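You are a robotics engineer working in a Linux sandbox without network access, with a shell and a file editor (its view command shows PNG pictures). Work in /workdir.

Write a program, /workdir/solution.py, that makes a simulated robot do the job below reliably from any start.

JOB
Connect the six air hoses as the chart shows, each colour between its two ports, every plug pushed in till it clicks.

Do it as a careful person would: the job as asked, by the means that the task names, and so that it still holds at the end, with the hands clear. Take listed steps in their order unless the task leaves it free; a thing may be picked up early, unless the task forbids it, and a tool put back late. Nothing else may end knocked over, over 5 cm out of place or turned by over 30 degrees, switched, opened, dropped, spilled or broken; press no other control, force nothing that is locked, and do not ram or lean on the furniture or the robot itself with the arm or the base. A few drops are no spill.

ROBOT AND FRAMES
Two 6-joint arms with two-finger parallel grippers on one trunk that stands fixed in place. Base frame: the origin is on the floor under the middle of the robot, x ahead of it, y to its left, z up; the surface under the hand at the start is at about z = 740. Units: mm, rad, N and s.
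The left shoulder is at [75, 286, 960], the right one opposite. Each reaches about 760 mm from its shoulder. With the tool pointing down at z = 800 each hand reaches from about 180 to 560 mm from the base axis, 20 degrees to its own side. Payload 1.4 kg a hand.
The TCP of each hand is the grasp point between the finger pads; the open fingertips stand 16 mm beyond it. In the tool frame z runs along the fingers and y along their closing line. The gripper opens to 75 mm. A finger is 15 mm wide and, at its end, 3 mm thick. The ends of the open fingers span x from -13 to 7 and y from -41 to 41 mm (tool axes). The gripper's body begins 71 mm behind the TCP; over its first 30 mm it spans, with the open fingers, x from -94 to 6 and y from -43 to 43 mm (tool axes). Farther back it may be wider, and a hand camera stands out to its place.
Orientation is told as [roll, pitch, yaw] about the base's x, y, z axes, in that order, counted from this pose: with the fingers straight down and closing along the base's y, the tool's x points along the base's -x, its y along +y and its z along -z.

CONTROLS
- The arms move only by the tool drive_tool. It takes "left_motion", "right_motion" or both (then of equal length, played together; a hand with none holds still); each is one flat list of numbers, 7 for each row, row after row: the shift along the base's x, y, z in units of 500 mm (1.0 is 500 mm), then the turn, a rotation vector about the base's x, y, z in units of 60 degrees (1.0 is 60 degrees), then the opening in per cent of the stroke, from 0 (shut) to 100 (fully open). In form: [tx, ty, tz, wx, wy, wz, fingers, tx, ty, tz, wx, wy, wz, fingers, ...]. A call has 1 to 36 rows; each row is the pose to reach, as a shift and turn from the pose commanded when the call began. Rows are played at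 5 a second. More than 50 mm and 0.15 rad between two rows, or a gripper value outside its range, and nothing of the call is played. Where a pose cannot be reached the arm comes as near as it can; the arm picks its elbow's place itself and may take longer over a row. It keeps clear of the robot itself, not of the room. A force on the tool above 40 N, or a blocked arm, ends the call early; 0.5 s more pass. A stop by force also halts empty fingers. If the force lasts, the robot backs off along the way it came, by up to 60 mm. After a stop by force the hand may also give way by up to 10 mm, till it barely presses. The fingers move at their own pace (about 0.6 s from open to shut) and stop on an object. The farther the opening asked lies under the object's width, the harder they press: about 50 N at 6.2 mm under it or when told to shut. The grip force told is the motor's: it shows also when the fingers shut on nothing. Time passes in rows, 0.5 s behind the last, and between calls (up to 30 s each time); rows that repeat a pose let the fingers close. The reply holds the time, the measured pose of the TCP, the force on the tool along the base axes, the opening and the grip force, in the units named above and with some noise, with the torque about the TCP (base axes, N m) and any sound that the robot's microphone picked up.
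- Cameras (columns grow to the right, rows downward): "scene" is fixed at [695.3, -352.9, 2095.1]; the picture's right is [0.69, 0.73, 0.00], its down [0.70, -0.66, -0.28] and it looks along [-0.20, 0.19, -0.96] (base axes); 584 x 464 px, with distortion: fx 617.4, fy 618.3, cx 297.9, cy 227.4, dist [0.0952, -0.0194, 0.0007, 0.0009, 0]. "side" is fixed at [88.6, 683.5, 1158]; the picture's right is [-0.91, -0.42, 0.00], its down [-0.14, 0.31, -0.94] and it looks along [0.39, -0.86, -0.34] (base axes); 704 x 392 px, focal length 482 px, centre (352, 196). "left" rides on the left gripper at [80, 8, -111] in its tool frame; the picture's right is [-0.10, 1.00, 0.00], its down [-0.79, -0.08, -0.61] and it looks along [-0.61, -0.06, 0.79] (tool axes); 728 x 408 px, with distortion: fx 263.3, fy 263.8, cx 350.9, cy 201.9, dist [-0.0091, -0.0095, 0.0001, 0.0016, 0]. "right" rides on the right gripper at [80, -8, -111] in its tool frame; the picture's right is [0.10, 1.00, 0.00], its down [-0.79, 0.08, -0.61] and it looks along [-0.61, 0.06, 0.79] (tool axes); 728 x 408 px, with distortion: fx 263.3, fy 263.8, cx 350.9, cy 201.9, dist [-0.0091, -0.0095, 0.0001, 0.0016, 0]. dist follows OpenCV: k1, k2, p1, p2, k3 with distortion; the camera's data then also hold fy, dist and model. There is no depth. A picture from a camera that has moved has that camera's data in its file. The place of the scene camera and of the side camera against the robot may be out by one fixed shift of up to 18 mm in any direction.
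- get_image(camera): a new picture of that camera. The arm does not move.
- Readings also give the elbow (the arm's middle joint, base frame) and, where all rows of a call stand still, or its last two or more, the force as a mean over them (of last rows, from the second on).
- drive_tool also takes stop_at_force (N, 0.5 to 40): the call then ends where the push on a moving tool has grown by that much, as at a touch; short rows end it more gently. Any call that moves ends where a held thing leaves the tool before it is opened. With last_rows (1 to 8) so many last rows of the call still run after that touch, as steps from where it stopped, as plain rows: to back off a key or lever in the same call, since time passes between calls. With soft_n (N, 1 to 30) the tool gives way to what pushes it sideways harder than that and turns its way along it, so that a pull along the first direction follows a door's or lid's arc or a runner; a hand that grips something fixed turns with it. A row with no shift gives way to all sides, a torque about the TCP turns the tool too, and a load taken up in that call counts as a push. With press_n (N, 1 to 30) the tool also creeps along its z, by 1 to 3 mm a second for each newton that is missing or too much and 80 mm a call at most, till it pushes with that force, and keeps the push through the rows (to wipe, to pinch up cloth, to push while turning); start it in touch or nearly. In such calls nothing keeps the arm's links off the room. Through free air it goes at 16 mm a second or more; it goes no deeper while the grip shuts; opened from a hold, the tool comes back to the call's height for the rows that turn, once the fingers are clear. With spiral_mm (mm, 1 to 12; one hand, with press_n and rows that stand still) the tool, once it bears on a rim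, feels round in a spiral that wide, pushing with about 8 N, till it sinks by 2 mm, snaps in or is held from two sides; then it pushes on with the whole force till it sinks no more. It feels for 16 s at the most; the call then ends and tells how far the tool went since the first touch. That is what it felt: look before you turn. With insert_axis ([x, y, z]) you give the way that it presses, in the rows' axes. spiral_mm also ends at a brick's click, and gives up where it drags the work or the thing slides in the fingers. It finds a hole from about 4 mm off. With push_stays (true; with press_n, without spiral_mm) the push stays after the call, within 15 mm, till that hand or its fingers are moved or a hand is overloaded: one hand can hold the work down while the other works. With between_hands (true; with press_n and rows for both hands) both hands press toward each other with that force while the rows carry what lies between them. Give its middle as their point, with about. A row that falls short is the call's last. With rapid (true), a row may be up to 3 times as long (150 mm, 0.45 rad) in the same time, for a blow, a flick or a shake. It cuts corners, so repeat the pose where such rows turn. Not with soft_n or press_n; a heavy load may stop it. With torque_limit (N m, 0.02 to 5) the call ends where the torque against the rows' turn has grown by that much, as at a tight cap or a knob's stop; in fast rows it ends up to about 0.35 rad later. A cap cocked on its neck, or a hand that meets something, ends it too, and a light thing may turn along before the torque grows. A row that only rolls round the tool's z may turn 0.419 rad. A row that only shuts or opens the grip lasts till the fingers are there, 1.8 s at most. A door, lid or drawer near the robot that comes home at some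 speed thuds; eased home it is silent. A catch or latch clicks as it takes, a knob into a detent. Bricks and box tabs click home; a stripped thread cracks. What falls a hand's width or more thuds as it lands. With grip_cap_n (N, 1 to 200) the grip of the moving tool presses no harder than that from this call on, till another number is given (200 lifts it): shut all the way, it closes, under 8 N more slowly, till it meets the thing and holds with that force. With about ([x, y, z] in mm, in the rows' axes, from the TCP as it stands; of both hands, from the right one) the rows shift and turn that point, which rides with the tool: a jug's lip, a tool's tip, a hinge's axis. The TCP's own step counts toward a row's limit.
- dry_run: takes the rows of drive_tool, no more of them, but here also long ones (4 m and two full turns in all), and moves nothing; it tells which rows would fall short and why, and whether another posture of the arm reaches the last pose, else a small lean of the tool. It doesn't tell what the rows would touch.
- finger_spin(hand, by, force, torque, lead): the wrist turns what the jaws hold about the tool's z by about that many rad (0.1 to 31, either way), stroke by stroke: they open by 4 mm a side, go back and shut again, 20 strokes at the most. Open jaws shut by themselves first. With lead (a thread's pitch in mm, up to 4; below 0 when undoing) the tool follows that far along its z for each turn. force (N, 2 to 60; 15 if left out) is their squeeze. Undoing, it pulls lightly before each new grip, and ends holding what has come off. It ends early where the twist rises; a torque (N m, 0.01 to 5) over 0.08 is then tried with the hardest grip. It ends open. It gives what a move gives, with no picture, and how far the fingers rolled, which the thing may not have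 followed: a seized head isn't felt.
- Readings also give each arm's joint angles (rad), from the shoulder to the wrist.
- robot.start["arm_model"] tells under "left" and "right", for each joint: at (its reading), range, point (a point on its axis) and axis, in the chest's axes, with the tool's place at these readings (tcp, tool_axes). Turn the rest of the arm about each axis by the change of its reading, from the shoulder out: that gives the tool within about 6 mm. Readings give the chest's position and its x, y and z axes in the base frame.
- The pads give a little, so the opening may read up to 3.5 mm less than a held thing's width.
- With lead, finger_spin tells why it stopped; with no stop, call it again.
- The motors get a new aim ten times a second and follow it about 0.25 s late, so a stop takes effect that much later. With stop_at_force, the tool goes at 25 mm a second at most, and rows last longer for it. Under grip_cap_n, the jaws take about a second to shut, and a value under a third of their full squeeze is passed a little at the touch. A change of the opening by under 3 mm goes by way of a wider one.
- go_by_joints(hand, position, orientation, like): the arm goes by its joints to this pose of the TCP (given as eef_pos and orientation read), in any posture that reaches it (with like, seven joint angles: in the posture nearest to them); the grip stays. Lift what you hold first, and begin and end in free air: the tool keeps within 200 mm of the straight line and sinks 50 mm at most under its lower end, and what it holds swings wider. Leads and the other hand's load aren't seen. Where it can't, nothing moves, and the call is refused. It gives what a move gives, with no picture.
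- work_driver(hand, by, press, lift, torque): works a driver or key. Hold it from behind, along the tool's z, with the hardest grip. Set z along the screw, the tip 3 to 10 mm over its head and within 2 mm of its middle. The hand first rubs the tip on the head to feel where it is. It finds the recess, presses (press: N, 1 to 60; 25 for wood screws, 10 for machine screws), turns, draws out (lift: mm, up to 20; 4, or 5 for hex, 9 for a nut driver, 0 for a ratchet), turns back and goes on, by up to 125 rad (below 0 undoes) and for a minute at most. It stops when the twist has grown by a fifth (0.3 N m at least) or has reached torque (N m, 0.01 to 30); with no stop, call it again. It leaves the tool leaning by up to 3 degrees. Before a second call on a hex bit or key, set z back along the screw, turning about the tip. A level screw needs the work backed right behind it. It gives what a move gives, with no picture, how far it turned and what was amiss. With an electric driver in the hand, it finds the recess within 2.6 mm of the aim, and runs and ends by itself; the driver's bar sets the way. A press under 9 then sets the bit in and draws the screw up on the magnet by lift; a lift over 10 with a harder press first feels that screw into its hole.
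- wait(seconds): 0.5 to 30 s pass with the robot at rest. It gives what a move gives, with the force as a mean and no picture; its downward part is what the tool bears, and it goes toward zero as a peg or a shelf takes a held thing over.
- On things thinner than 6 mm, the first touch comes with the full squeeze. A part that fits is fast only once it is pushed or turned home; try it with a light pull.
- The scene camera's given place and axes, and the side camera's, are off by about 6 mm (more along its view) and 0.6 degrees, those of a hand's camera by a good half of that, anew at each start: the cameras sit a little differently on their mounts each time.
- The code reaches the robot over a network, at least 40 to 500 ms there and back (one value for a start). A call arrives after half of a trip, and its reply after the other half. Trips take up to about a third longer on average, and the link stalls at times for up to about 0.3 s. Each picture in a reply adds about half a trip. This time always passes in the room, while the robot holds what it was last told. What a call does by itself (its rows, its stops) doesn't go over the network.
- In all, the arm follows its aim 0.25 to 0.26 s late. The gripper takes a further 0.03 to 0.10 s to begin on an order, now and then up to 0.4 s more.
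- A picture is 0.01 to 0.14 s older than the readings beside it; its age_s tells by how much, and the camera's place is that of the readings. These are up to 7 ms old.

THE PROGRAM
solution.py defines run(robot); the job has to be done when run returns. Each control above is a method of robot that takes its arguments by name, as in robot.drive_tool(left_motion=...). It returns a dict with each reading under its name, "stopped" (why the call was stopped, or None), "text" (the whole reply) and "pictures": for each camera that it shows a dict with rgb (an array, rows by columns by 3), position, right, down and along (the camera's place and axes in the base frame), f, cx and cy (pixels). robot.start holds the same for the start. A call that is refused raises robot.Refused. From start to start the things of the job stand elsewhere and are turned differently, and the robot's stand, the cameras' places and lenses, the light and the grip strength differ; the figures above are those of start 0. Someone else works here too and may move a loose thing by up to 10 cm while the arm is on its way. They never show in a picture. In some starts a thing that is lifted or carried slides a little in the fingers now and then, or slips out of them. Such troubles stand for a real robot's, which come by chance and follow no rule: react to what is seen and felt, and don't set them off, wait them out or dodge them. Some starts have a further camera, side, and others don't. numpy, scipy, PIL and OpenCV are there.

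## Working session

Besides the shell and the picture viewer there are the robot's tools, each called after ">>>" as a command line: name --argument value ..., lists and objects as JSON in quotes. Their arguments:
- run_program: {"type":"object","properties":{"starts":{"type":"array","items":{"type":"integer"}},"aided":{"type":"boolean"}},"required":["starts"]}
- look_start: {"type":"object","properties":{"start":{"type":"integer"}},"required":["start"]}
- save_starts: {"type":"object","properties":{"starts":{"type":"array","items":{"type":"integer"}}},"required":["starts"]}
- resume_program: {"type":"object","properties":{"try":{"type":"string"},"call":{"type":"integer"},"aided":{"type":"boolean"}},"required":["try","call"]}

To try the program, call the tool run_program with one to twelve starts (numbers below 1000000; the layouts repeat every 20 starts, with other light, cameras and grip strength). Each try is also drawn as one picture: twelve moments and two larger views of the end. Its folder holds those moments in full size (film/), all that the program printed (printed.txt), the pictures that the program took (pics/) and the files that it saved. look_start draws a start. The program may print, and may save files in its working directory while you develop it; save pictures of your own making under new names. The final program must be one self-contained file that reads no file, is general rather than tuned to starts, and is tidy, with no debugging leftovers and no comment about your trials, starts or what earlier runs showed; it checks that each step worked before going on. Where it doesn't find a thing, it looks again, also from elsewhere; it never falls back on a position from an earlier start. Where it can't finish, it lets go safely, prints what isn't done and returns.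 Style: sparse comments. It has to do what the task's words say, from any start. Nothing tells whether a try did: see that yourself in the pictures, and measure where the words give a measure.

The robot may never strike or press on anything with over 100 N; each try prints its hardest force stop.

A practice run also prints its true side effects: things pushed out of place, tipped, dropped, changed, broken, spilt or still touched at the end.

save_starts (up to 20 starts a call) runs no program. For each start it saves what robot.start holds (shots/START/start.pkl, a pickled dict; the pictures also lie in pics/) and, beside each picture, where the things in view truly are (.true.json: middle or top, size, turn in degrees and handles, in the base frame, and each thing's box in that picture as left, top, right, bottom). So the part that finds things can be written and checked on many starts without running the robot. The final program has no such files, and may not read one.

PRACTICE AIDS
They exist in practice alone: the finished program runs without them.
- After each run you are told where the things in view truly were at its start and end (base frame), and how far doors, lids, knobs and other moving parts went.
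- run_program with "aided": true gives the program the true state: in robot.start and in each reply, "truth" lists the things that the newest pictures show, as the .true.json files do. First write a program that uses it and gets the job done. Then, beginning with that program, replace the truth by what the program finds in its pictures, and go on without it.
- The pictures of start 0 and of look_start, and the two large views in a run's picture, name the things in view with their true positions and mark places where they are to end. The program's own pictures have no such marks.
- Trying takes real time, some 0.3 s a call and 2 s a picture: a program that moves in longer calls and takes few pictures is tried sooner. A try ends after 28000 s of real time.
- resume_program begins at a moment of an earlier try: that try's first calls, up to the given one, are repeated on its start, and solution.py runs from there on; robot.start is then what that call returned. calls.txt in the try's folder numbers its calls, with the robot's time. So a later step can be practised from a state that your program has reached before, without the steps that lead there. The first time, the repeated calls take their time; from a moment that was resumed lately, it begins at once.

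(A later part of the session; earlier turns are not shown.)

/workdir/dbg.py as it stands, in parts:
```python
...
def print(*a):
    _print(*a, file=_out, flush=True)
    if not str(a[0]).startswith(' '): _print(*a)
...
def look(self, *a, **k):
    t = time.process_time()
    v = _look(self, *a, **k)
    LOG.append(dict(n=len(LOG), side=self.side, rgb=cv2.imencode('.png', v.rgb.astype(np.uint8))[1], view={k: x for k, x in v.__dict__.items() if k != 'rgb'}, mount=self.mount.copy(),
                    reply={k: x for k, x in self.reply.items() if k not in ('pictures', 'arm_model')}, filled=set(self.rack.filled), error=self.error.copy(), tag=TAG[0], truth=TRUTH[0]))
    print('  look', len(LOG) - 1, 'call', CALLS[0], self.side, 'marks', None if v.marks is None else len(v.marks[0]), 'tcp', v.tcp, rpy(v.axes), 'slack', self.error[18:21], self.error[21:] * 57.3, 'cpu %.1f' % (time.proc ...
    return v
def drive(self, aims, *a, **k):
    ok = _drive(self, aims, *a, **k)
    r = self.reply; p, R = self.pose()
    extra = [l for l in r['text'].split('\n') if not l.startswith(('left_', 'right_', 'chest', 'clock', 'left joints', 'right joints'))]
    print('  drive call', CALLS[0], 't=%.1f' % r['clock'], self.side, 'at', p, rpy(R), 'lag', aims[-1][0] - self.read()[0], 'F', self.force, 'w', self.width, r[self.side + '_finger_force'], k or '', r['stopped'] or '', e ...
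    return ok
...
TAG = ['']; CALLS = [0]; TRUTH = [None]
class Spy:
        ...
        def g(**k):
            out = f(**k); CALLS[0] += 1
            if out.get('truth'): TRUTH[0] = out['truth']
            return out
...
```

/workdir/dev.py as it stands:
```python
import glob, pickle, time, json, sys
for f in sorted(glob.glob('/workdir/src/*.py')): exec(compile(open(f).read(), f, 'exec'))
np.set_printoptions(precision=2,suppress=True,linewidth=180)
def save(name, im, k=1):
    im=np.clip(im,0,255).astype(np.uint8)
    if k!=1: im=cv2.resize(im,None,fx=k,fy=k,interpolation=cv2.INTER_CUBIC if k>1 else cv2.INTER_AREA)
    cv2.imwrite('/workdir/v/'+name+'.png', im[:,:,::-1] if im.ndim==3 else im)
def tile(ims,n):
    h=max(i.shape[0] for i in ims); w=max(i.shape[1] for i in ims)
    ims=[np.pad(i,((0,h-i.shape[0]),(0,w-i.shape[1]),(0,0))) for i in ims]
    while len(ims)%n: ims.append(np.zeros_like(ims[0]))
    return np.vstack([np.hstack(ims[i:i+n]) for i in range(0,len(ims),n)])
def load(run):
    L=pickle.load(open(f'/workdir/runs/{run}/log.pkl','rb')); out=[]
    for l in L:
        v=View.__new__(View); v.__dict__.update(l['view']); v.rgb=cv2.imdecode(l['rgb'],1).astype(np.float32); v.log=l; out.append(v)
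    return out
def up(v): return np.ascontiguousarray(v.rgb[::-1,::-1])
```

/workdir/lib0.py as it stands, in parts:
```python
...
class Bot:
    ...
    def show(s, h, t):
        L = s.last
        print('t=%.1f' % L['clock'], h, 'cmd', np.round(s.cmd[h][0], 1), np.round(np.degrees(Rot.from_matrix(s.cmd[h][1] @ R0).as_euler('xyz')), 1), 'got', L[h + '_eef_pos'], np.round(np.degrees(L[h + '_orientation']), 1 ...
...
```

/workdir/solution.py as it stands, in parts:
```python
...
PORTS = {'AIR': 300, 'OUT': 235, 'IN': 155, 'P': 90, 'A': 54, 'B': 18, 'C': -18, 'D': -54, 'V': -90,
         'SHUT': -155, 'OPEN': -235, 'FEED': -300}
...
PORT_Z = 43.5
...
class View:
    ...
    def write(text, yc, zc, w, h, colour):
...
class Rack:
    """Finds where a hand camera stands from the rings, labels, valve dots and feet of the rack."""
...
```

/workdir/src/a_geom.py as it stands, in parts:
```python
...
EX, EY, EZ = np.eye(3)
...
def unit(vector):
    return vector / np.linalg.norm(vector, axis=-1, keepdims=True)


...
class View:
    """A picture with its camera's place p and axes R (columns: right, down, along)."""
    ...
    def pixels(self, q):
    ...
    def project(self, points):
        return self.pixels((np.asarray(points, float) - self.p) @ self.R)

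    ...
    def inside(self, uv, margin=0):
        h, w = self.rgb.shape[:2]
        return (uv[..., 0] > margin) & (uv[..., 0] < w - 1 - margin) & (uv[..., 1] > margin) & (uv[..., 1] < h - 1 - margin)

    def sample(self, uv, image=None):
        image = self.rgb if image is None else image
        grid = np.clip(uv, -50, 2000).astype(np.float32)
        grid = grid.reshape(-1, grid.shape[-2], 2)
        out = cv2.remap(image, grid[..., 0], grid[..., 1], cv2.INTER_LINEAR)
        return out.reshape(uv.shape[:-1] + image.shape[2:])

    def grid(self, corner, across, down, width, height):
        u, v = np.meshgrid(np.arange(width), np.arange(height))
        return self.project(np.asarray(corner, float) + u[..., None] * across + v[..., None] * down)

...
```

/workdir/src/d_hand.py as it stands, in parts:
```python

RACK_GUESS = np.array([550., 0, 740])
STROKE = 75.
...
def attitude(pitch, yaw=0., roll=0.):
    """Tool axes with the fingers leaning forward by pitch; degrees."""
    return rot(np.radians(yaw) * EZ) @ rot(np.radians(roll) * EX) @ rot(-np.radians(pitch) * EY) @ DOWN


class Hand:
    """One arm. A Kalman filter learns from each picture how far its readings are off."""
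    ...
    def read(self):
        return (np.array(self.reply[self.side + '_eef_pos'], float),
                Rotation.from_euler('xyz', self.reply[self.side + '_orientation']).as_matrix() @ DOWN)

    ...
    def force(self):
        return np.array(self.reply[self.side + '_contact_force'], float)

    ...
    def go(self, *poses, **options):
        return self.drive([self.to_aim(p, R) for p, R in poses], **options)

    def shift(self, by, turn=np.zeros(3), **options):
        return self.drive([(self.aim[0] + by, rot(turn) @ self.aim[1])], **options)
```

View /workdir/v/a.png

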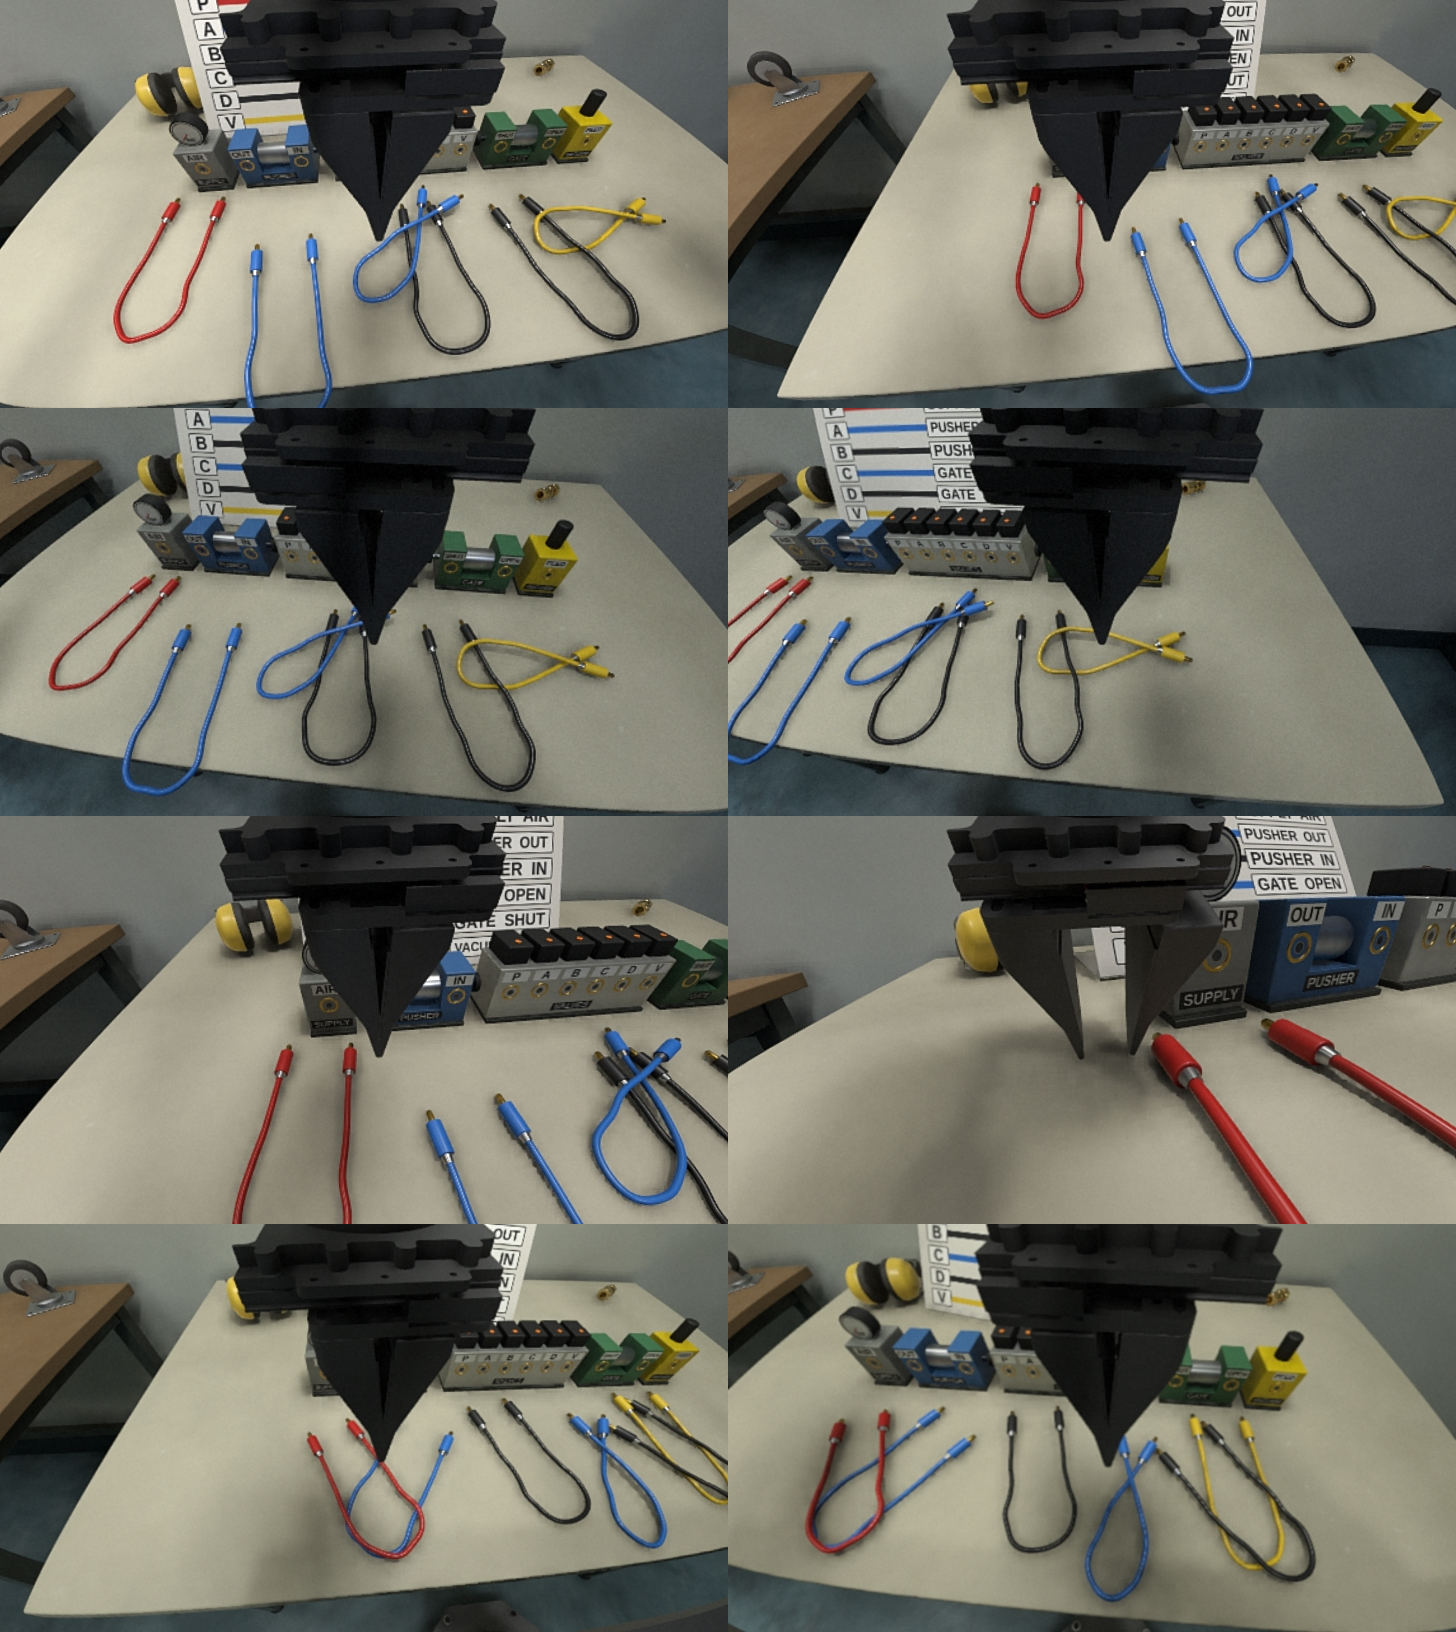

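```bash
cd /workdir; cat > m7.py <<'EOF'
exec(open('dev.py').read())
ims=[];D=[]
for s in (1,4,7,14):
    V=load(f'003_start{s}')
    for j,i0 in enumerate((3,15)):
        row=[]
        for v in V[i0:i0+4]:
            t=View.__new__(View); t.__dict__.update(v.__dict__); t.R=v.axes.T@v.R; t.p=np.array([80,8-16*j,-111.])
            for sg in((1,-1) if v.width>5 else (0,)):
                row.append(t.sample(t.grid([3,sg*v.width/2+14,-30],-EY/5,EZ/5,141,251)))
        ims.append(np.hstack(row))
im=tile(ims,2); im=np.ascontiguousarray(255*(im/255)**.7)
for r in range(4): im[r*251+150,::4]=(255,0,0); im[r*251+200,::4]=(0,255,0)
im[::4,70::141]=(255,0,0)
save('a',im)
EOF
python3 m7.py
```

```text
(no output)
```

View /workdir/v/a.png

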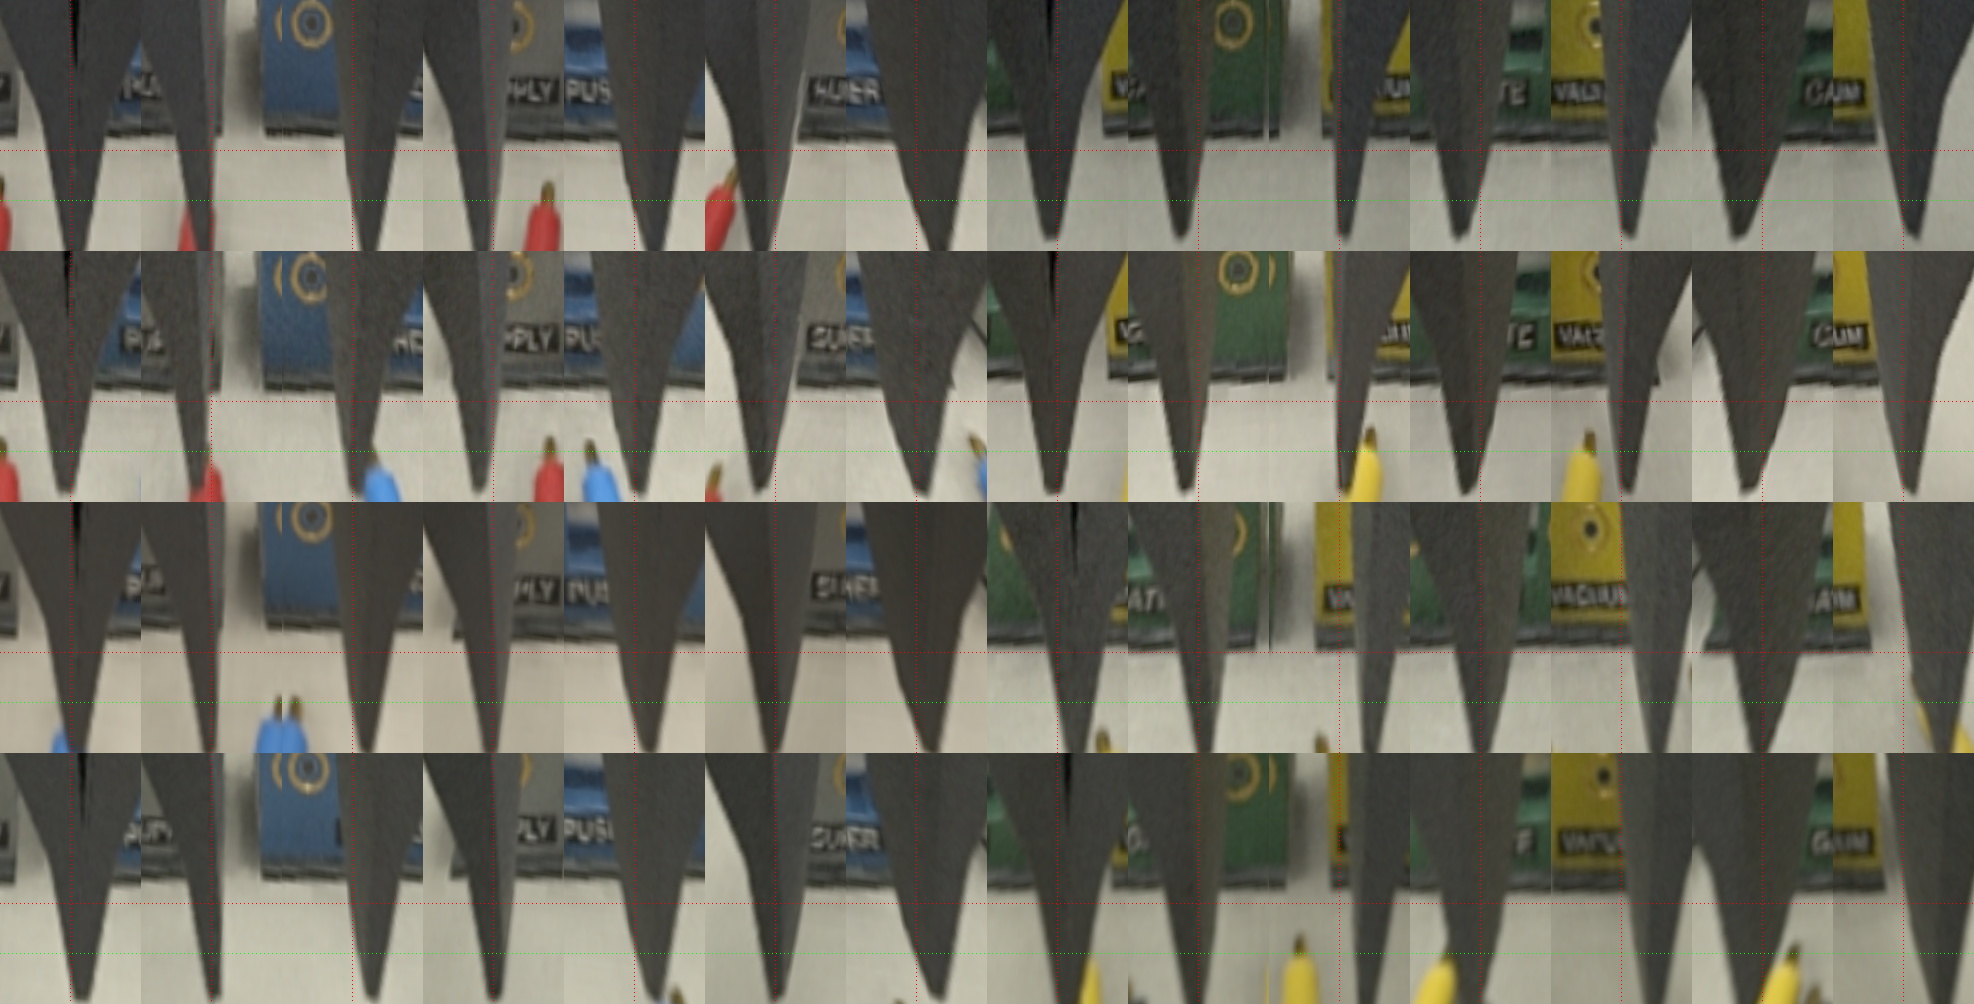

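```bash
cd /workdir; cat > m8.py <<'EOF'
exec(open('dev.py').read())
def tip(t,y):
    uv=t.grid([3,y+12,0],-EY/5,EZ/5,121,161); im=t.sample(uv); g=im.max(2)
    dark=np.percentile(g,5); light=np.median(g[-40:])
    m=g<(dark+light)/2
    lab,n=ndimage.label(m); k=np.bincount(lab[10,30:91])[1:].argmax()+1; m=lab==k
    r=np.where(m.sum(1)>=4)[0].max()
    if r>150 or r<20: return None
    wd=m[r-9:r-3].sum(1).mean()/5; c=np.where(m[r-6:r+1])[1].mean()
    return t.project([3,y+12-c/5,(r+.5)/5]),wd
for s in (1,4,7,14):
    V=load(f'003_start{s}')
    for j,i0 in enumerate((3,15)):
        P=[];U=[];ws=[]
        for v in V[i0+1:i0+4]:
            t=View.__new__(View); t.__dict__.update(v.__dict__); t.R=v.axes.T@v.R; t.p=np.array([80,8-16*j,-111.])
            for sg in(1,-1):
                r=tip(t,sg*v.width/2)
                if r: P.append((sg,v.width)); U.append(r[0]); ws.append(r[1])
        P=np.array(P);U=np.array(U)
        def f(x,c=None): return (t.pixels((np.c_[0*P[:,0]+3,P[:,0]*(P[:,1]/2+(x[3] if c is None else c)),0*P[:,0]+16]-x[:3])@t.R)-U).ravel()
        r=least_squares(f,np.r_[t.p,1],loss='soft_l1',f_scale=.4)
        r2=least_squares(lambda x:f(x,.3),t.p,loss='soft_l1',f_scale=.4)
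        zs=[(v.p+v.axes@([3,0,16]-r2.x))[2] for v in V[i0+5:i0+8]]
        print(s,j,len(P),r.x,'rms %.2f'%r.fun.std(),r2.x,'told',V[i0].log['mount'],'tip z',np.array(zs),np.array(ws))
EOF
python3 m8.py
```

```text
1 0 6 [  74.85    8.44 -108.64    1.43] rms 0.21 [  72.27    8.08 -104.16] told [  79.05    7.68 -111.7 ] tip z [2.56 2.44 2.38] [3.   2.93 2.8  3.23 3.33 3.2 ]
1 1 6 [  76.29   -8.84 -106.53    1.63] rms 0.10 [  73.28   -8.49 -101.49] told [  79.34   -7.47 -110.01] tip z [2.24 2.3  2.27] [2.9 2.8 3.3 2.9 3.5 2.9]
4 0 6 [  79.61    6.94 -112.96    2.03] rms 0.33 [  75.68    6.56 -106.37] told [  79.25    8.36 -111.46] tip z [2.41 2.31 2.2 ] [2.73 2.83 2.8  3.2  2.87 3.57]
4 1 6 [  78.45   -8.61 -110.82    1.53] rms 0.12 [  75.55   -8.28 -105.96] told [  79.71   -7.43 -110.2 ] tip z [2.53 2.29 2.17] [3.37 2.77 3.   2.93 3.43 2.83]
7 0 6 [  79.2     9.16 -114.72    1.64] rms 0.08 [  75.97    8.78 -109.18] told [  79.39    8.32 -111.5 ] tip z [2.83 2.52 2.49] [2.63 2.7  2.73 3.07 2.93 3.17]
7 1 6 [  75.04   -4.08 -108.49    1.77] rms 0.22 [  71.58   -3.83 -102.51] told [  79.68   -7.14 -110.06] tip z [2.28 2.01 1.98] [3.07 3.   3.17 2.8  3.2  3.5 ]
14 0 6 [  78.62   10.1  -112.28    1.63] rms 0.15 [  75.46    9.68 -106.92] told [  79.22    6.85 -111.59] tip z [2.54 2.43 2.39] [2.7  2.87 2.93 3.03 2.93 3.33]
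14 1 5 [  72.44   -5.2  -105.94    1.64] rms 0.06 [  69.72   -4.87 -101.15] told [  79.27   -7.97 -110.08] tip z [2.58 2.4  2.26] [2.77 2.67 2.97 2.97 3.17]
```

```bash
cd /workdir; cat > src/c_sight.py <<'EOF'


COLOURS = ('red', 'blue', 'black', 'yellow')
RADIUS, BODY, NOSE, TAIL = 7., 15., 27., 21.
FINGER_TIP = np.array([6., 1.6, 15.5])
FINGER = [np.array([[7, 0, 16], [7, 3, 16], [-9, 0, 16], [-9, 3, 16], [7, 0, -15], [7, 8.5, -15], [-32, 0, -15]]),
          np.array([[7, 0, -15], [7, 8.5, -15], [-32, 0, -15], [7, 0, -50], [7, 23, -50], [-58, 0, -48]]),
          np.array([[7, 0, -50], [7, 23, -50], [-58, 0, -48], [-94, 0, -56], [7, 25, -80], [7, 0, -80], [-94, 25, -80]])]


def finger_tips(view, mount):
    """Sides (+1, -1) and pixels of the fingertips that show clearly against a light ground."""
    tips = []
    for side in (1, -1):
        corner = view.p + view.axes @ ([FINGER_TIP[0], side * view.width / 2 + 12, -2] - mount)
        across, down = -view.axes[:, 1] / 5, view.axes[:, 2] / 5
        light = view.sample(view.grid(corner, across, down, 121, 161)).max(2)
        dark, ground = np.percentile(light, 3), np.median(light[-40:])
        parts, _ = ndimage.label(light < (dark + ground) / 2)
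        top = np.bincount(parts[10, 25:96], minlength=2)[1:]
        if ground < 1.5 * dark or not top.any():
            continue
        finger = parts == top.argmax() + 1
        row = np.flatnonzero(finger.sum(1) >= 4).max()
        if 25 < row < 150 and 2.2 < finger[row - 9:row - 3].sum() / 30 < 4.2:
            column = np.nonzero(finger[row - 6:row + 1])[1].mean()
            tips.append((side, view.project(corner + column * across + (row + .5) * down)))
    return tips


def paint_colours(view):
    """Adds maps of each hose colour, of brass, and of what the fingers leave free."""
    free = np.ones(view.rgb.shape[:2], np.uint8)
    for side in (1, -1):
        for part in FINGER:
            uv = view.project(view.tcp + ((part + [0, view.width / 2, 0]) * [1, side, 1]) @ view.axes.T)
            cv2.fillConvexPoly(free, cv2.convexHull(np.round(uv).astype(np.int32)), 0)
    view.free = cv2.erode(free, np.ones((4, 4))).astype(np.float32)
    smooth = cv2.GaussianBlur(view.rgb, (0, 0), .7)
    uv = view.grid([-15, 480, 0], -8 * EY, -6 * EX, 121, 40)
    table = view.sample(uv, smooth)[view.inside(uv) & (view.sample(uv, view.free) > .9)]
    table = table[table.min(1) > .55 * table.max(1)]
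    if len(table) < 20:
        table = smooth.reshape(-1, 3)
    table = np.median(table[table.sum(1) >= np.median(table.sum(1))], 0)
    r, g, b = np.moveaxis(smooth / table, 2, 0)
    ground = cv2.morphologyEx(cv2.resize(np.minimum(r, b), None, fx=.25, fy=.25, interpolation=cv2.INTER_AREA),
                              cv2.MORPH_CLOSE, np.ones((15, 15)))
    ground = cv2.resize(cv2.GaussianBlur(np.clip(ground, .55, 1.15), (0, 0), 2), r.shape[::-1])
    maps = {'red': (r - np.maximum(g, b)) / (r + .1), 'blue': (b - r) / (b + .1),
            'yellow': (np.minimum(r, g) - b) / (g + .1)}
    maps = {k: np.clip((m - .12) / .42, 0, 1) for k, m in maps.items()}
    maps['brass'] = np.clip(((np.minimum(r, 1.25 * g) - b) / (r + .1) - .1) / .33, 0, 1)
    tinted = np.maximum.reduce([maps['red'], maps['blue'], maps['brass']])
    maps['black'] = np.clip((.68 - np.maximum.reduce([r, g, b]) / ground) / .28, 0, 1) * (1 - tinted)
    maps['light'] = g / ground
    view.maps = {k: m.astype(np.float32) for k, m in maps.items()}
    return view


def heading(yaw, tilt=0.):
    return np.stack(np.broadcast_arrays(np.cos(yaw) * np.cos(tilt), np.sin(yaw) * np.cos(tilt), np.sin(tilt)), -1)


def plug_probes():
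    """Rows of: along, sideways, up to the camera, shift by the slant of view, part, wanted, weight."""
    rows = [(s, w, 0, 0, 0, 1, 1.) for s in (-8, -2, 4, 10) for w in (-5.3, 0, 5.3)]
    rows += [(s, w, 0, 0, 0, 0, 1.) for s in (-10, -3, 4, 11) for w in (-8.7, 8.7)]
    for w in (-4.5, 0, 4.5):
        bulge = np.sqrt(RADIUS ** 2 - w * w)
        rows += [(BODY - 1.8, w, 0, bulge, 0, 1, 1.), (-BODY + 1.8, w, 0, 4.5 if w == 0 else 0, 0, 1, .7)]
    rows += [(BODY + 3, w, 0, 5, 0, 0, 1.5) for w in (-5.5, 5.5)]
    rows += [(BODY + 2, 0, 0, RADIUS, 1, 1, 2.5), (NOSE - 2, 0, 0, 1, 1, 1, 2.5), (NOSE + 3, 0, 0, 2, 1, 0, 1.5)]
    rows += [(-BODY - 2.5, w, 0, 3, 2, 0, 1.5) for w in (-1.3, 1.3)]
    rows += [(s, 0, 0, 0, 0, 1, 1.2) for s in (-TAIL - 3, -TAIL - 8)]
    rows += [(-TAIL - 2, w, 0, -4, 0, 0, 1.) for w in (-6, 6)]
    return np.array(rows, float).T


PROBES = plug_probes()


def plug_fit(view, colour, poses):
    """Evidence and weight of evidence for plugs at poses (x, y, z of the body's middle, yaw, tilt)."""
    along, sideways, _, slant, part, wanted, weight = PROBES
    axis = heading(poses[:, 3], poses[:, 4])
    ray = unit(poses[:, :3] - view.p)
    side = np.cross(axis, ray)
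    sine = np.maximum(np.linalg.norm(side, axis=1, keepdims=True), .3)
    lean = (axis * ray).sum(1, keepdims=True) / sine
    reach = along + slant * np.where(np.sign(slant) * lean > 0, lean, 0) * 1. + np.where(slant < 0, 0, 0)
    reach = along + slant * np.maximum(lean, 0)
    uv = view.project(poses[:, None, :3] + reach[..., None] * axis[:, None] + sideways[:, None] * (side / sine)[:, None])
    value = view.sample(uv, view.maps[colour])
    value[:, part == 1] = view.sample(uv[:, part == 1], view.maps['brass'])
    weights = weight * view.sample(uv, view.free) * view.inside(uv)
    weights[:, (part == 1) & (wanted == 1)] *= np.clip((2.3 - lean) / .8, 0, 1)
    return (weights * np.where(wanted, 2 * value - 1, 1 - 2 * value)).sum(1), weights.sum(1)


def plug_score(views, colour, poses):
    fits = np.array([plug_fit(view, colour, poses) for view in views])
    return fits[:, 0].sum(0) / (fits[:, 1].sum(0) + 6)


def refine_plug(views, colour, pose, spread):
    """The best pose near the given one; spread tells how far each of its numbers may be off."""
    draw = np.random.default_rng(0)
    mean, shape = np.array(pose, float), np.diag(spread) * .8
    for _ in range(7):
        poses = mean + draw.normal(size=(260, 5)) @ shape
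        poses[:, 2] = np.maximum(poses[:, 2], RADIUS - .7)
        cost = .004 * (((poses - pose) / spread) ** 2).sum(1)
        cost += .004 * np.maximum(RADIUS - 1 - poses[:, 2] + BODY * abs(poses[:, 4]), 0) ** 2
        cost += .03 * np.tanh((poses[:, 2] - RADIUS) / 4) ** 2 + .03 * np.tanh(poses[:, 4] / .15) ** 2
        best = poses[np.argsort(cost - plug_score(views, colour, poses))[:30]]
        mean = best.mean(0)
        shape = np.linalg.cholesky(1.6 * np.cov(best.T) + 1e-3 * np.diag(spread) ** 2).T
    return mean, plug_score(views, colour, mean[None])[0]


class Plug:
    def __init__(self, colour, pose, score):
        self.colour, self.pose, self.score = colour, pose, score
        self.p, self.axis = pose[:3], heading(pose[3], pose[4])

    def at(self, along):
        return self.p + np.multiply.outer(along, self.axis)


def find_plugs(views, colours=COLOURS):
    """Loose plugs on the table before the rack, best first."""
    plugs = []
    disc = cv2.getStructuringElement(cv2.MORPH_ELLIPSE, (5, 5)).astype(np.float32)
    yaws = np.radians(np.arange(-180, 180, 12))
    for colour in colours:
        starts = []
        for view in views:
            uv = view.grid([-14, 560, RADIUS], -2 * EY, -2 * EX, 561, 160)
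            thick = cv2.filter2D(view.sample(uv, view.maps[colour] * view.free), -1, disc / disc.sum())
            bare = cv2.blur(view.sample(uv, (view.maps['light'] > .75).astype(np.float32)), (25, 25))
            rows, columns = np.nonzero((thick > .8) & (bare > .2))
            if not len(rows):
                continue
            poses = np.zeros((len(rows), len(yaws), 5))
            poses[..., 0], poses[..., 1] = (-14 - 2 * rows)[:, None], (560 - 2 * columns)[:, None]
            poses[..., 2], poses[..., 3] = RADIUS, yaws
            poses = poses.reshape(-1, 5)
            scores = np.concatenate([plug_score([view], colour, poses[k:k + 20000]) for k in range(0, len(poses), 20000)])
            for _ in range(8):
                k = scores.argmax()
                if scores[k] < .38:
                    break
                starts.append((scores[k], view, poses[k]))
                scores[(np.linalg.norm(poses[:, :2] - poses[k, :2], axis=1) < 12) & (np.cos(poses[:, 3] - poses[k, 3]) > .6)] = -1
        found = []
        for _, view, pose in sorted(starts, key=lambda s: -s[0]):
            if any(np.linalg.norm(p.p - pose[:3]) < 5 and p.axis @ heading(pose[3]) > .9 for p in found):
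                continue
            raised = np.tile(pose, (8, 1))
            raised[:, :3] += np.outer(np.arange(8) * 2.5, (view.p - pose[:3]) / (view.p[2] - RADIUS))
            pose = raised[np.argmax(plug_score(views, colour, raised) - .004 * np.arange(8))]
            found.append(Plug(colour, *refine_plug(views, colour, pose, np.array([3, 3, 3, .15, .1]))))
        plugs += found
    kept = []
    for plug in sorted(plugs, key=lambda p: -p.score):
        if plug.score > .35 and not any(p.colour == plug.colour and np.linalg.norm(p.p - plug.p) < 11.5 for p in kept):
            kept.append(plug)
    return kept
EOF
cat >> dev.py <<'EOF'
def draw(v,plugs,k=2):
    im=cv2.resize(np.clip(v.rgb,0,255).astype(np.uint8),None,fx=k,fy=k,interpolation=cv2.INTER_CUBIC)
    T=[]
    for p in plugs:
        u=(v.project(p.at(np.array([-TAIL,0,NOSE])))+.5)*k-.5; u=[tuple(int(round(a)) for a in b) for b in u]
        cv2.line(im,u[0],u[2],(0,255,0),1); cv2.circle(im,u[2],2,(255,0,255),-1); T.append((u[1],'%.2f'%p.score))
    im=np.ascontiguousarray(im[::-1,::-1])
    for u,t in T: cv2.putText(im,t,(im.shape[1]-u[0]+8,im.shape[0]-u[1]),0,.45,(255,255,255))
    return im
def truth_plugs(T):
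    out=[]
    for t in (T['things'] if isinstance(T,dict) else T):
        if 'plug' in t['name']:
            yaw=np.radians(t['yaw']+90); tl=np.radians(t['tilt']); a=np.array([np.cos(yaw)*np.sin(tl),np.sin(yaw)*np.sin(tl),np.cos(tl)])
            out.append((t['name'].split()[0],np.array(t['centre']),a))
    return out
EOF
cat > m9.py <<'EOF'
exec(open('dev.py').read())
ims=[]
for s in (1,4,7,14):
    V=load(f'003_start{s}'); T=truth_plugs(json.load(open(f'shots/{s}/pics/000_scene.true.json')))
    W=[paint_colours(V[i]) for i in (1,2,14)]
    t=time.time(); P=find_plugs(W); print(s,'%.1f s'%(time.time()-t))
    D=np.array([c-p.at(4) for p in P for n,c,a in T if n==p.colour]); o=D[np.argmax((np.linalg.norm(D[:,None]-D,axis=2)<4).sum(1))]; o=D[np.linalg.norm(D-o,axis=1)<4].mean(0); print('origin',o)
    for p in P:
        e=min([(np.linalg.norm(c-o-p.at(4)),c-o-p.at(4),np.degrees(np.arccos(abs(a@p.axis)))) for n,c,a in T if n==p.colour] or [(0,0,0)],key=lambda e:e[0])
        print('  ',p.colour,p.p,p.pose[3:]*57.3,'%.2f'%p.score,e[1],'%.0f'%e[2])
    ims.append(draw(W[0],P)[300:700,200:])
save('a',tile(ims,1))
EOF
python3 m9.py
```

```text
1 1.3 s
origin [544.89 -50.14 739.96]
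   blue [-142.77  208.4     8.38] [ 8.53 -3.73] 0.77 [-1.08  0.15 -1.08] 4
   yellow [-134.7  -332.21    9.63] [-100.76   -7.81] 0.75 0 0
   blue [-133.06  139.26    8.16] [ 7.75 -2.56] 0.74 [-0.8  -0.66 -0.94] 3
   black [-109.83 -124.22    6.52] [12.23 -1.04] 0.72 [ 0.02 -0.48  0.59] 2
   red [-52.14 281.16   6.89] [-0.76 -3.53] 0.71 [0.25 0.04 0.4 ] 5
   yellow [-112.93 -328.93    8.79] [-61.     0.45] 0.68 0 0
   blue [-85.81 -52.    19.9 ] [-62.63  -0.04] 0.65 [ 0.07 -0.3  -0.85] 6
   black [ -95.8  -179.63    7.28] [18.62 -3.8 ] 0.63 [1.12 0.5  1.02] 7
   black [-96.32  12.74   6.87] [-2.12 -1.9 ] 0.59 [ 0.43 -0.45  0.31] 2
   blue [-60.3  -21.03   7.03] [-16.13  -2.4 ] 0.58 [-0.43  0.28  0.18] 2
   yellow [-134.57 -344.65    6.36] [91.96  0.72] 0.51 0 0
   red [-47.27 350.28   7.07] [-0.72 -5.64] 0.46 [0.39 0.92 0.36] 7
   black [-132.85 -189.61   10.11] [23.56  0.93] 0.39 [38.29 10.15 -2.13] 5
   yellow [-125.13 -302.08    8.32] [-82.31  -0.47] 0.36 0 0
4 1.1 s
origin [494.52 -50.02 740.61]
   yellow [ -52.7  -282.48    6.68] [-22.15  -2.97] 0.81 0 0
   black [-106.97 -212.63    6.48] [-17.94  -2.62] 0.80 [-0.35 -0.12  0.09] 4
   yellow [ -76.07 -347.72    7.71] [-20.32  -4.31] 0.79 0 0
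   black [-83.72  17.32   6.32] [ 4.47 -2.06] 0.78 [0.22 0.39 0.21] 2
   red [-63.12 344.56   6.85] [10.03 -4.35] 0.76 [ 0.68 -0.23 -0.15] 5
   red [-54.34 275.51   6.43] [10.59 -4.  ] 0.76 [-0.1  -0.23  0.24] 5
   black [-89.02  87.19   6.37] [ 4.29 -2.89] 0.76 [ 0.52 -0.46  0.22] 3
   black [ -89.6  -144.83    6.58] [-15.95  -2.25] 0.75 [ 0.24 -0.05 -0.03] 2
   blue [-56.05 215.45   6.79] [ 3.8  -3.71] 0.65 [-0.45  0.31 -0.14] 4
   blue [ -51.77 -106.14    6.61] [-4.26 -2.63] 0.64 [ 0.26  0.46 -0.04] 3
   blue [-53.85 145.55   6.65] [ 2.26 -2.1 ] 0.63 [-0.66  0.32 -0.11] 2
   blue [-47.15 -36.32   6.8 ] [-3.87 -1.74] 0.62 [-0.35 -0.39 -0.29] 2
7 0.9 s
origin [544.77 -50.32 739.84]
   red [-186.03  264.17    9.18] [29.38 -5.46] 0.79 [-0.21 -0.81 -1.64] 6
   black [-103.81 -231.9     6.51] [-2.6  -2.98] 0.76 [-0.95  0.4   0.86] 5
   black [-105.26 -161.33    6.57] [-0.89 -2.08] 0.75 [ 0.49 -0.29  0.74] 3
   red [-192.51  283.38    9.52] [ 8.   -4.64] 0.73 [-0.21  0.38 -2.03] 4
   black [-86.61 102.78   6.52] [-21.1   -2.04] 0.71 [ 0.11 -0.02  0.79] 2
   black [-107.39   37.15    6.64] [-22.71  -0.65] 0.71 [ 0.93 -0.29  0.56] 2
   yellow [ -45.15 -348.38    6.76] [12.85 -2.9 ] 0.70 0 0
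   blue [-60.3  255.53   7.03] [-15.52  -3.79] 0.66 [0.69 0.85 0.4 ] 5
   blue [-82.15 189.53   7.13] [-16.47  -3.44] 0.65 [-0.45 -0.08  0.27] 4
   blue [-95.15 -76.93   7.36] [-10.75  -2.59] 0.64 [-0.54 -0.01 -0.01] 3
   yellow [ -64.44 -280.93    7.13] [13.58 -1.85] 0.63 0 0
   blue [-83.84  -7.83   7.22] [-10.44  -1.89] 0.62 [ 0.14 -0.13  0.08] 2
14 1.0 s
origin [495.    99.53 740.03]
   yellow [ -54.9  -260.03    7.22] [-4.87 -5.79] 0.74 0 0
   red [-106.2   316.37    7.9 ] [25.38 -5.15] 0.67 [-0.4   0.39 -0.57] 7
   black [-72.76  75.31   6.3 ] [13.62 -1.72] 0.66 [0.87 0.21 0.79] 2
   yellow [ -54.76 -189.17    6.67] [ 2.28 -4.34] 0.66 0 0
   blue [-115.69  135.24    7.54] [-30.9   -2.81] 0.65 [-0.73  0.28 -0.37] 3
   red [-82.15 260.31   8.2 ] [30.85 -6.77] 0.65 [-0.26  0.12  0.24] 11
   blue [-93.96 -84.59   7.48] [11.73 -4.17] 0.64 [-0.94  0.25 -0.22] 3
   blue [-71.45 199.42   7.19] [-26.23  -3.13] 0.64 [ 0.86 -0.18 -0.  ] 4
   blue [-101.14 -117.47    8.87] [-28.85   3.35] 0.63 [-0.36  0.87 -0.13] 5
   black [-57.12   9.95   6.3 ] [15.08 -1.83] 0.62 [0.26 0.48 0.8 ] 2
   black [-114.35 -145.06    7.38] [37.5  -2.68] 0.58 [-0.82 -0.91  0.78] 6
   black [ -64.9  -210.17    8.26] [32.41  0.2 ] 0.49 [ 1.52 -1.51 -1.3 ] 2
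```

View /workdir/v/a.png

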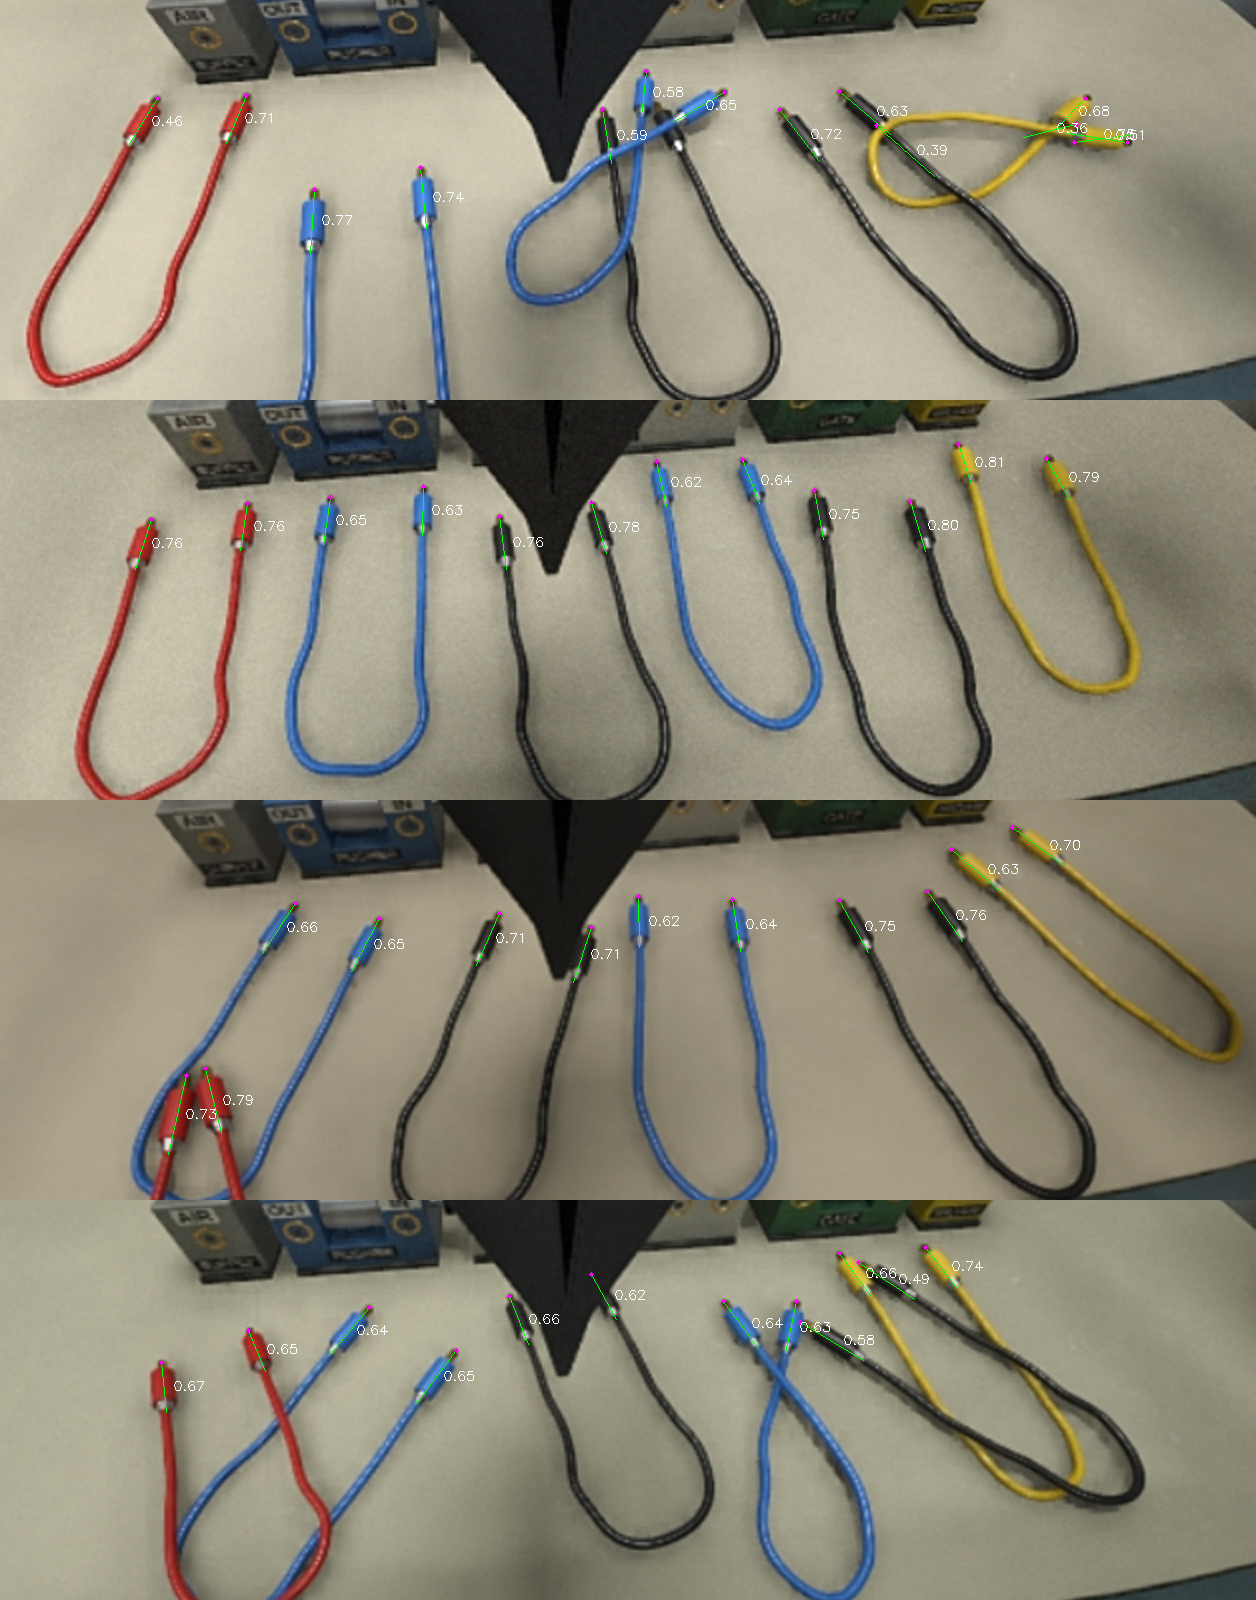

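```bash
cd /workdir; python3 - <<'EOF'
s=open('src/c_sight.py').read()
s=s.replace("    reach = along + slant * np.where(np.sign(slant) * lean > 0, lean, 0) * 1. + np.where(slant < 0, 0, 0)\n","")
open('src/c_sight.py','w').write(s)
s=open('src/d_hand.py').read()
s=s.replace("RACK_GUESS = np.array([550., 0, 740])","RACK_GUESS = np.array([525., 0, 740])")
s+='''
    def gauge_fingers(self, views):
        """Finds the camera's seat on the hand from where the fingertips show."""
        tips = [(view, side, uv) for view in views for side, uv in finger_tips(view, self.mount)]
        if len(tips) < 3:
            return False

        def misses(mount):
            return np.ravel([view.pixels(((FINGER_TIP + [0, view.width / 2, 0]) * [1, side, 1] - mount) @ self.mount_axes) - uv
                             for view, side, uv in tips])

        fit = least_squares(lambda m: np.r_[misses(m), (m - self.told_mount) / 15], self.mount, loss='soft_l1', f_scale=.4)
        if np.sort(abs(misses(fit.x)))[5] > 1.:
            return False
        self.mount = fit.x
        return True
'''
open('src/d_hand.py','w').write(s)
EOF
cat > exp2.py <<'EOF'


PITCH = 24.
def run(robot):
    rack = Rack()
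    hands = [Hand(robot, s, rack) for s in ('left', 'right')]
    for h in hands:
        h.drive([(np.array([330, 350. * h.sign, 1000]), attitude(0))], opening=0)
    h = hands[0]
    h.drive([(np.array([380, 120., 900]), attitude(18))]); h.look()
    h.go((np.array([-110, 400., 130]), attitude(15, -10)), opening=75); a = h.look()
    h.shift(np.zeros(3), opening=35, hold=2); b = h.look()
    print(' fingers', h.gauge_fingers([a, b]), h.mount)
    def survey():
        vs = []
        for y in (260., 60.):
            h.go((np.array([-210, y, 170]), attitude(0)), opening=0); vs.append(paint_colours(h.look()))
        return find_plugs(vs)
    def pick(plug):
        TAG[0] = 'pick'
        def grasp(plug):
            R = attitude(PITCH, np.degrees(plug.pose[3]))
            return plug.at(-9) - 6.7 * EZ - R @ [6, 0, 15.5], R
        p, R = grasp(plug)
        h.go((p + [0, 0, 90], R), (p + [0, 0, 28], R), opening=28)
        v = paint_colours(h.look())
        plug = Plug(plug.colour, *refine_plug([v], plug.colour, plug.pose, np.array([2, 2, 1, .1, .03])))
        print(' plug', plug.pose, plug.score)
        p, R = grasp(plug)
        h.go((p + [0, 0, 12], R))
        h.go((p - [0, 0, 2], R), step=8); h.look()
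        h.shift(np.zeros(3), opening=0, hold=2)
        v = h.look()
        return v.axes.T @ (plug.at(NOSE) - v.tcp) * [1, 0, 1]
    def insert(port, nose, off, mode):
        TAG[0] = 'insert'
        R = attitude(PITCH)
        goal = np.array([0, PORTS[port], PORT_Z]) + off - R @ nose
        p0, R0 = h.pose()
        h.go((p0 + [-5, 0, 50], R0), (goal + [-25, 0, 10], R), (goal + [-12, 0, 0], R)); h.look()
        for _ in range(2):
            h.go((goal + [-5, 0, 0], R)); v = h.look()
        print(' nose at', v.tcp + v.axes @ nose)
        robot.get_image(camera='scene')
        if mode == 'push':
            for _ in range(6):
                h.shift(5 * EX, step=2.5); p, Q = h.pose(); print(' nose at', p + Q @ nose)
                if h.force[0] < -25: break
        else:
            h.shift(np.zeros(3), hold=2, press_n=22, spiral_mm=4, insert_axis=[1, 0, 0])
            h.aim = h.read()
        v = h.look(); print(' nose at', v.tcp + v.axes @ nose)
        h.aim = h.read()
        robot.get_image(camera='side')
        h.shift(-6 * EX); p, Q = h.pose(); print(' nose at', p + Q @ nose)
        h.shift(4 * EX)
        h.shift(np.zeros(3), opening=24, hold=1); h.look()
        h.shift(np.array([-15, 0, 50])); rack.filled.add(port); h.look()
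    for colour, ports, modes in (('red', ('P', 'AIR'), ('push', 'spiral')), ('black', ('B', 'IN'), ('push', 'spiral'))):
        for port, mode in zip(ports, modes):
            P = [p for p in survey() if p.colour == colour and p.p[1] > -80]
            print(' plugs', [(p.pose, p.score) for p in P])
            nose = pick(min(P, key=lambda p: abs(p.p[1] - PORTS[port]) - 300 * p.score))
            print(' nose', nose)
            insert(port, nose, np.array([0, 0, 0.]) if colour == 'red' else np.array([0, 2, 0.]), mode)
    survey()
EOF
cat src/*.py exp2.py dbg.py > solution.py
```

```text
(no output)
```

>>> run_program --starts '[4]' --aided true

```text
start 4: the program ran to its end; ended at 153 s after 130 calls; force stops 2, the hardest at 40 N; side effects: none; picture: runs/004_start4/film.png
truly, at the start (base frame, mm): red air hose middle [334.0, 248.0, 744.0]; red hose plug middle [444.0, 226.0, 747.0], turned -83.0 degrees; red hose plug middle [436.0, 295.0, 747.0], turned -83.0 degrees; blue air hose middle [337.0, 127.0, 744.0]; blue hose plug middle [444.0, 96.0, 747.0], turned -88.0 degrees; blue hose plug middle [442.0, 166.0, 747.0], turned -88.0 degrees; black air hose middle [306.0, -6.0, 744.0]; black hose plug middle [415.0, -32.0, 747.0], turned -86.0 degrees; black hose plug middle [410.0, 37.0, 747.0], turned -86.0 degrees; blue air hose middle [342.0, -115.0, 744.0]; blue hose plug middle [451.0, -87.0, 747.0], turned -94.0 degrees; blue hose plug middle [447.0, -156.0, 747.0], turned -94.0 degrees; black air hose middle [297.0, -203.0, 744.0]; black hose plug middle [409.0, -196.0, 747.0], turned -105.0 degrees; black hose plug middle [391.0, -264.0, 747.0], turned -105.0 degrees; yellow air hose middle [333.0, -332.0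, 744.0]
truly, at the end (base frame, mm): red air hose middle [371.0, 144.0, 752.0]; red hose plug middle [480.0, 84.0, 749.0], turned -105.0 degrees; red hose plug middle [470.0, 208.0, 747.0], turned -80.0 degrees; blue air hose middle [337.0, 127.0, 744.0]; blue hose plug middle [444.0, 98.0, 747.0], turned -86.0 degrees; blue hose plug middle [443.0, 164.0, 747.0], turned -89.0 degrees; black air hose middle [342.0, 58.0, 747.0]; black hose plug middle [423.0, -31.0, 747.0], turned -119.0 degrees; black hose plug middle [458.0, 71.0, 748.0], turned -104.0 degrees; blue air hose middle [342.0, -115.0, 744.0]; blue hose plug middle [451.0, -87.0, 747.0], turned -94.0 degrees; blue hose plug middle [447.0, -156.0, 747.0], turned -94.0 degrees; black air hose middle [297.0, -203.0, 744.0]; black hose plug middle [409.0, -196.0, 747.0], turned -105.0 degrees; black hose plug middle [391.0, -264.0, 747.0], turned -105.0 degrees; yellow air hose middle [333.0, -332.0, 744.0]
```

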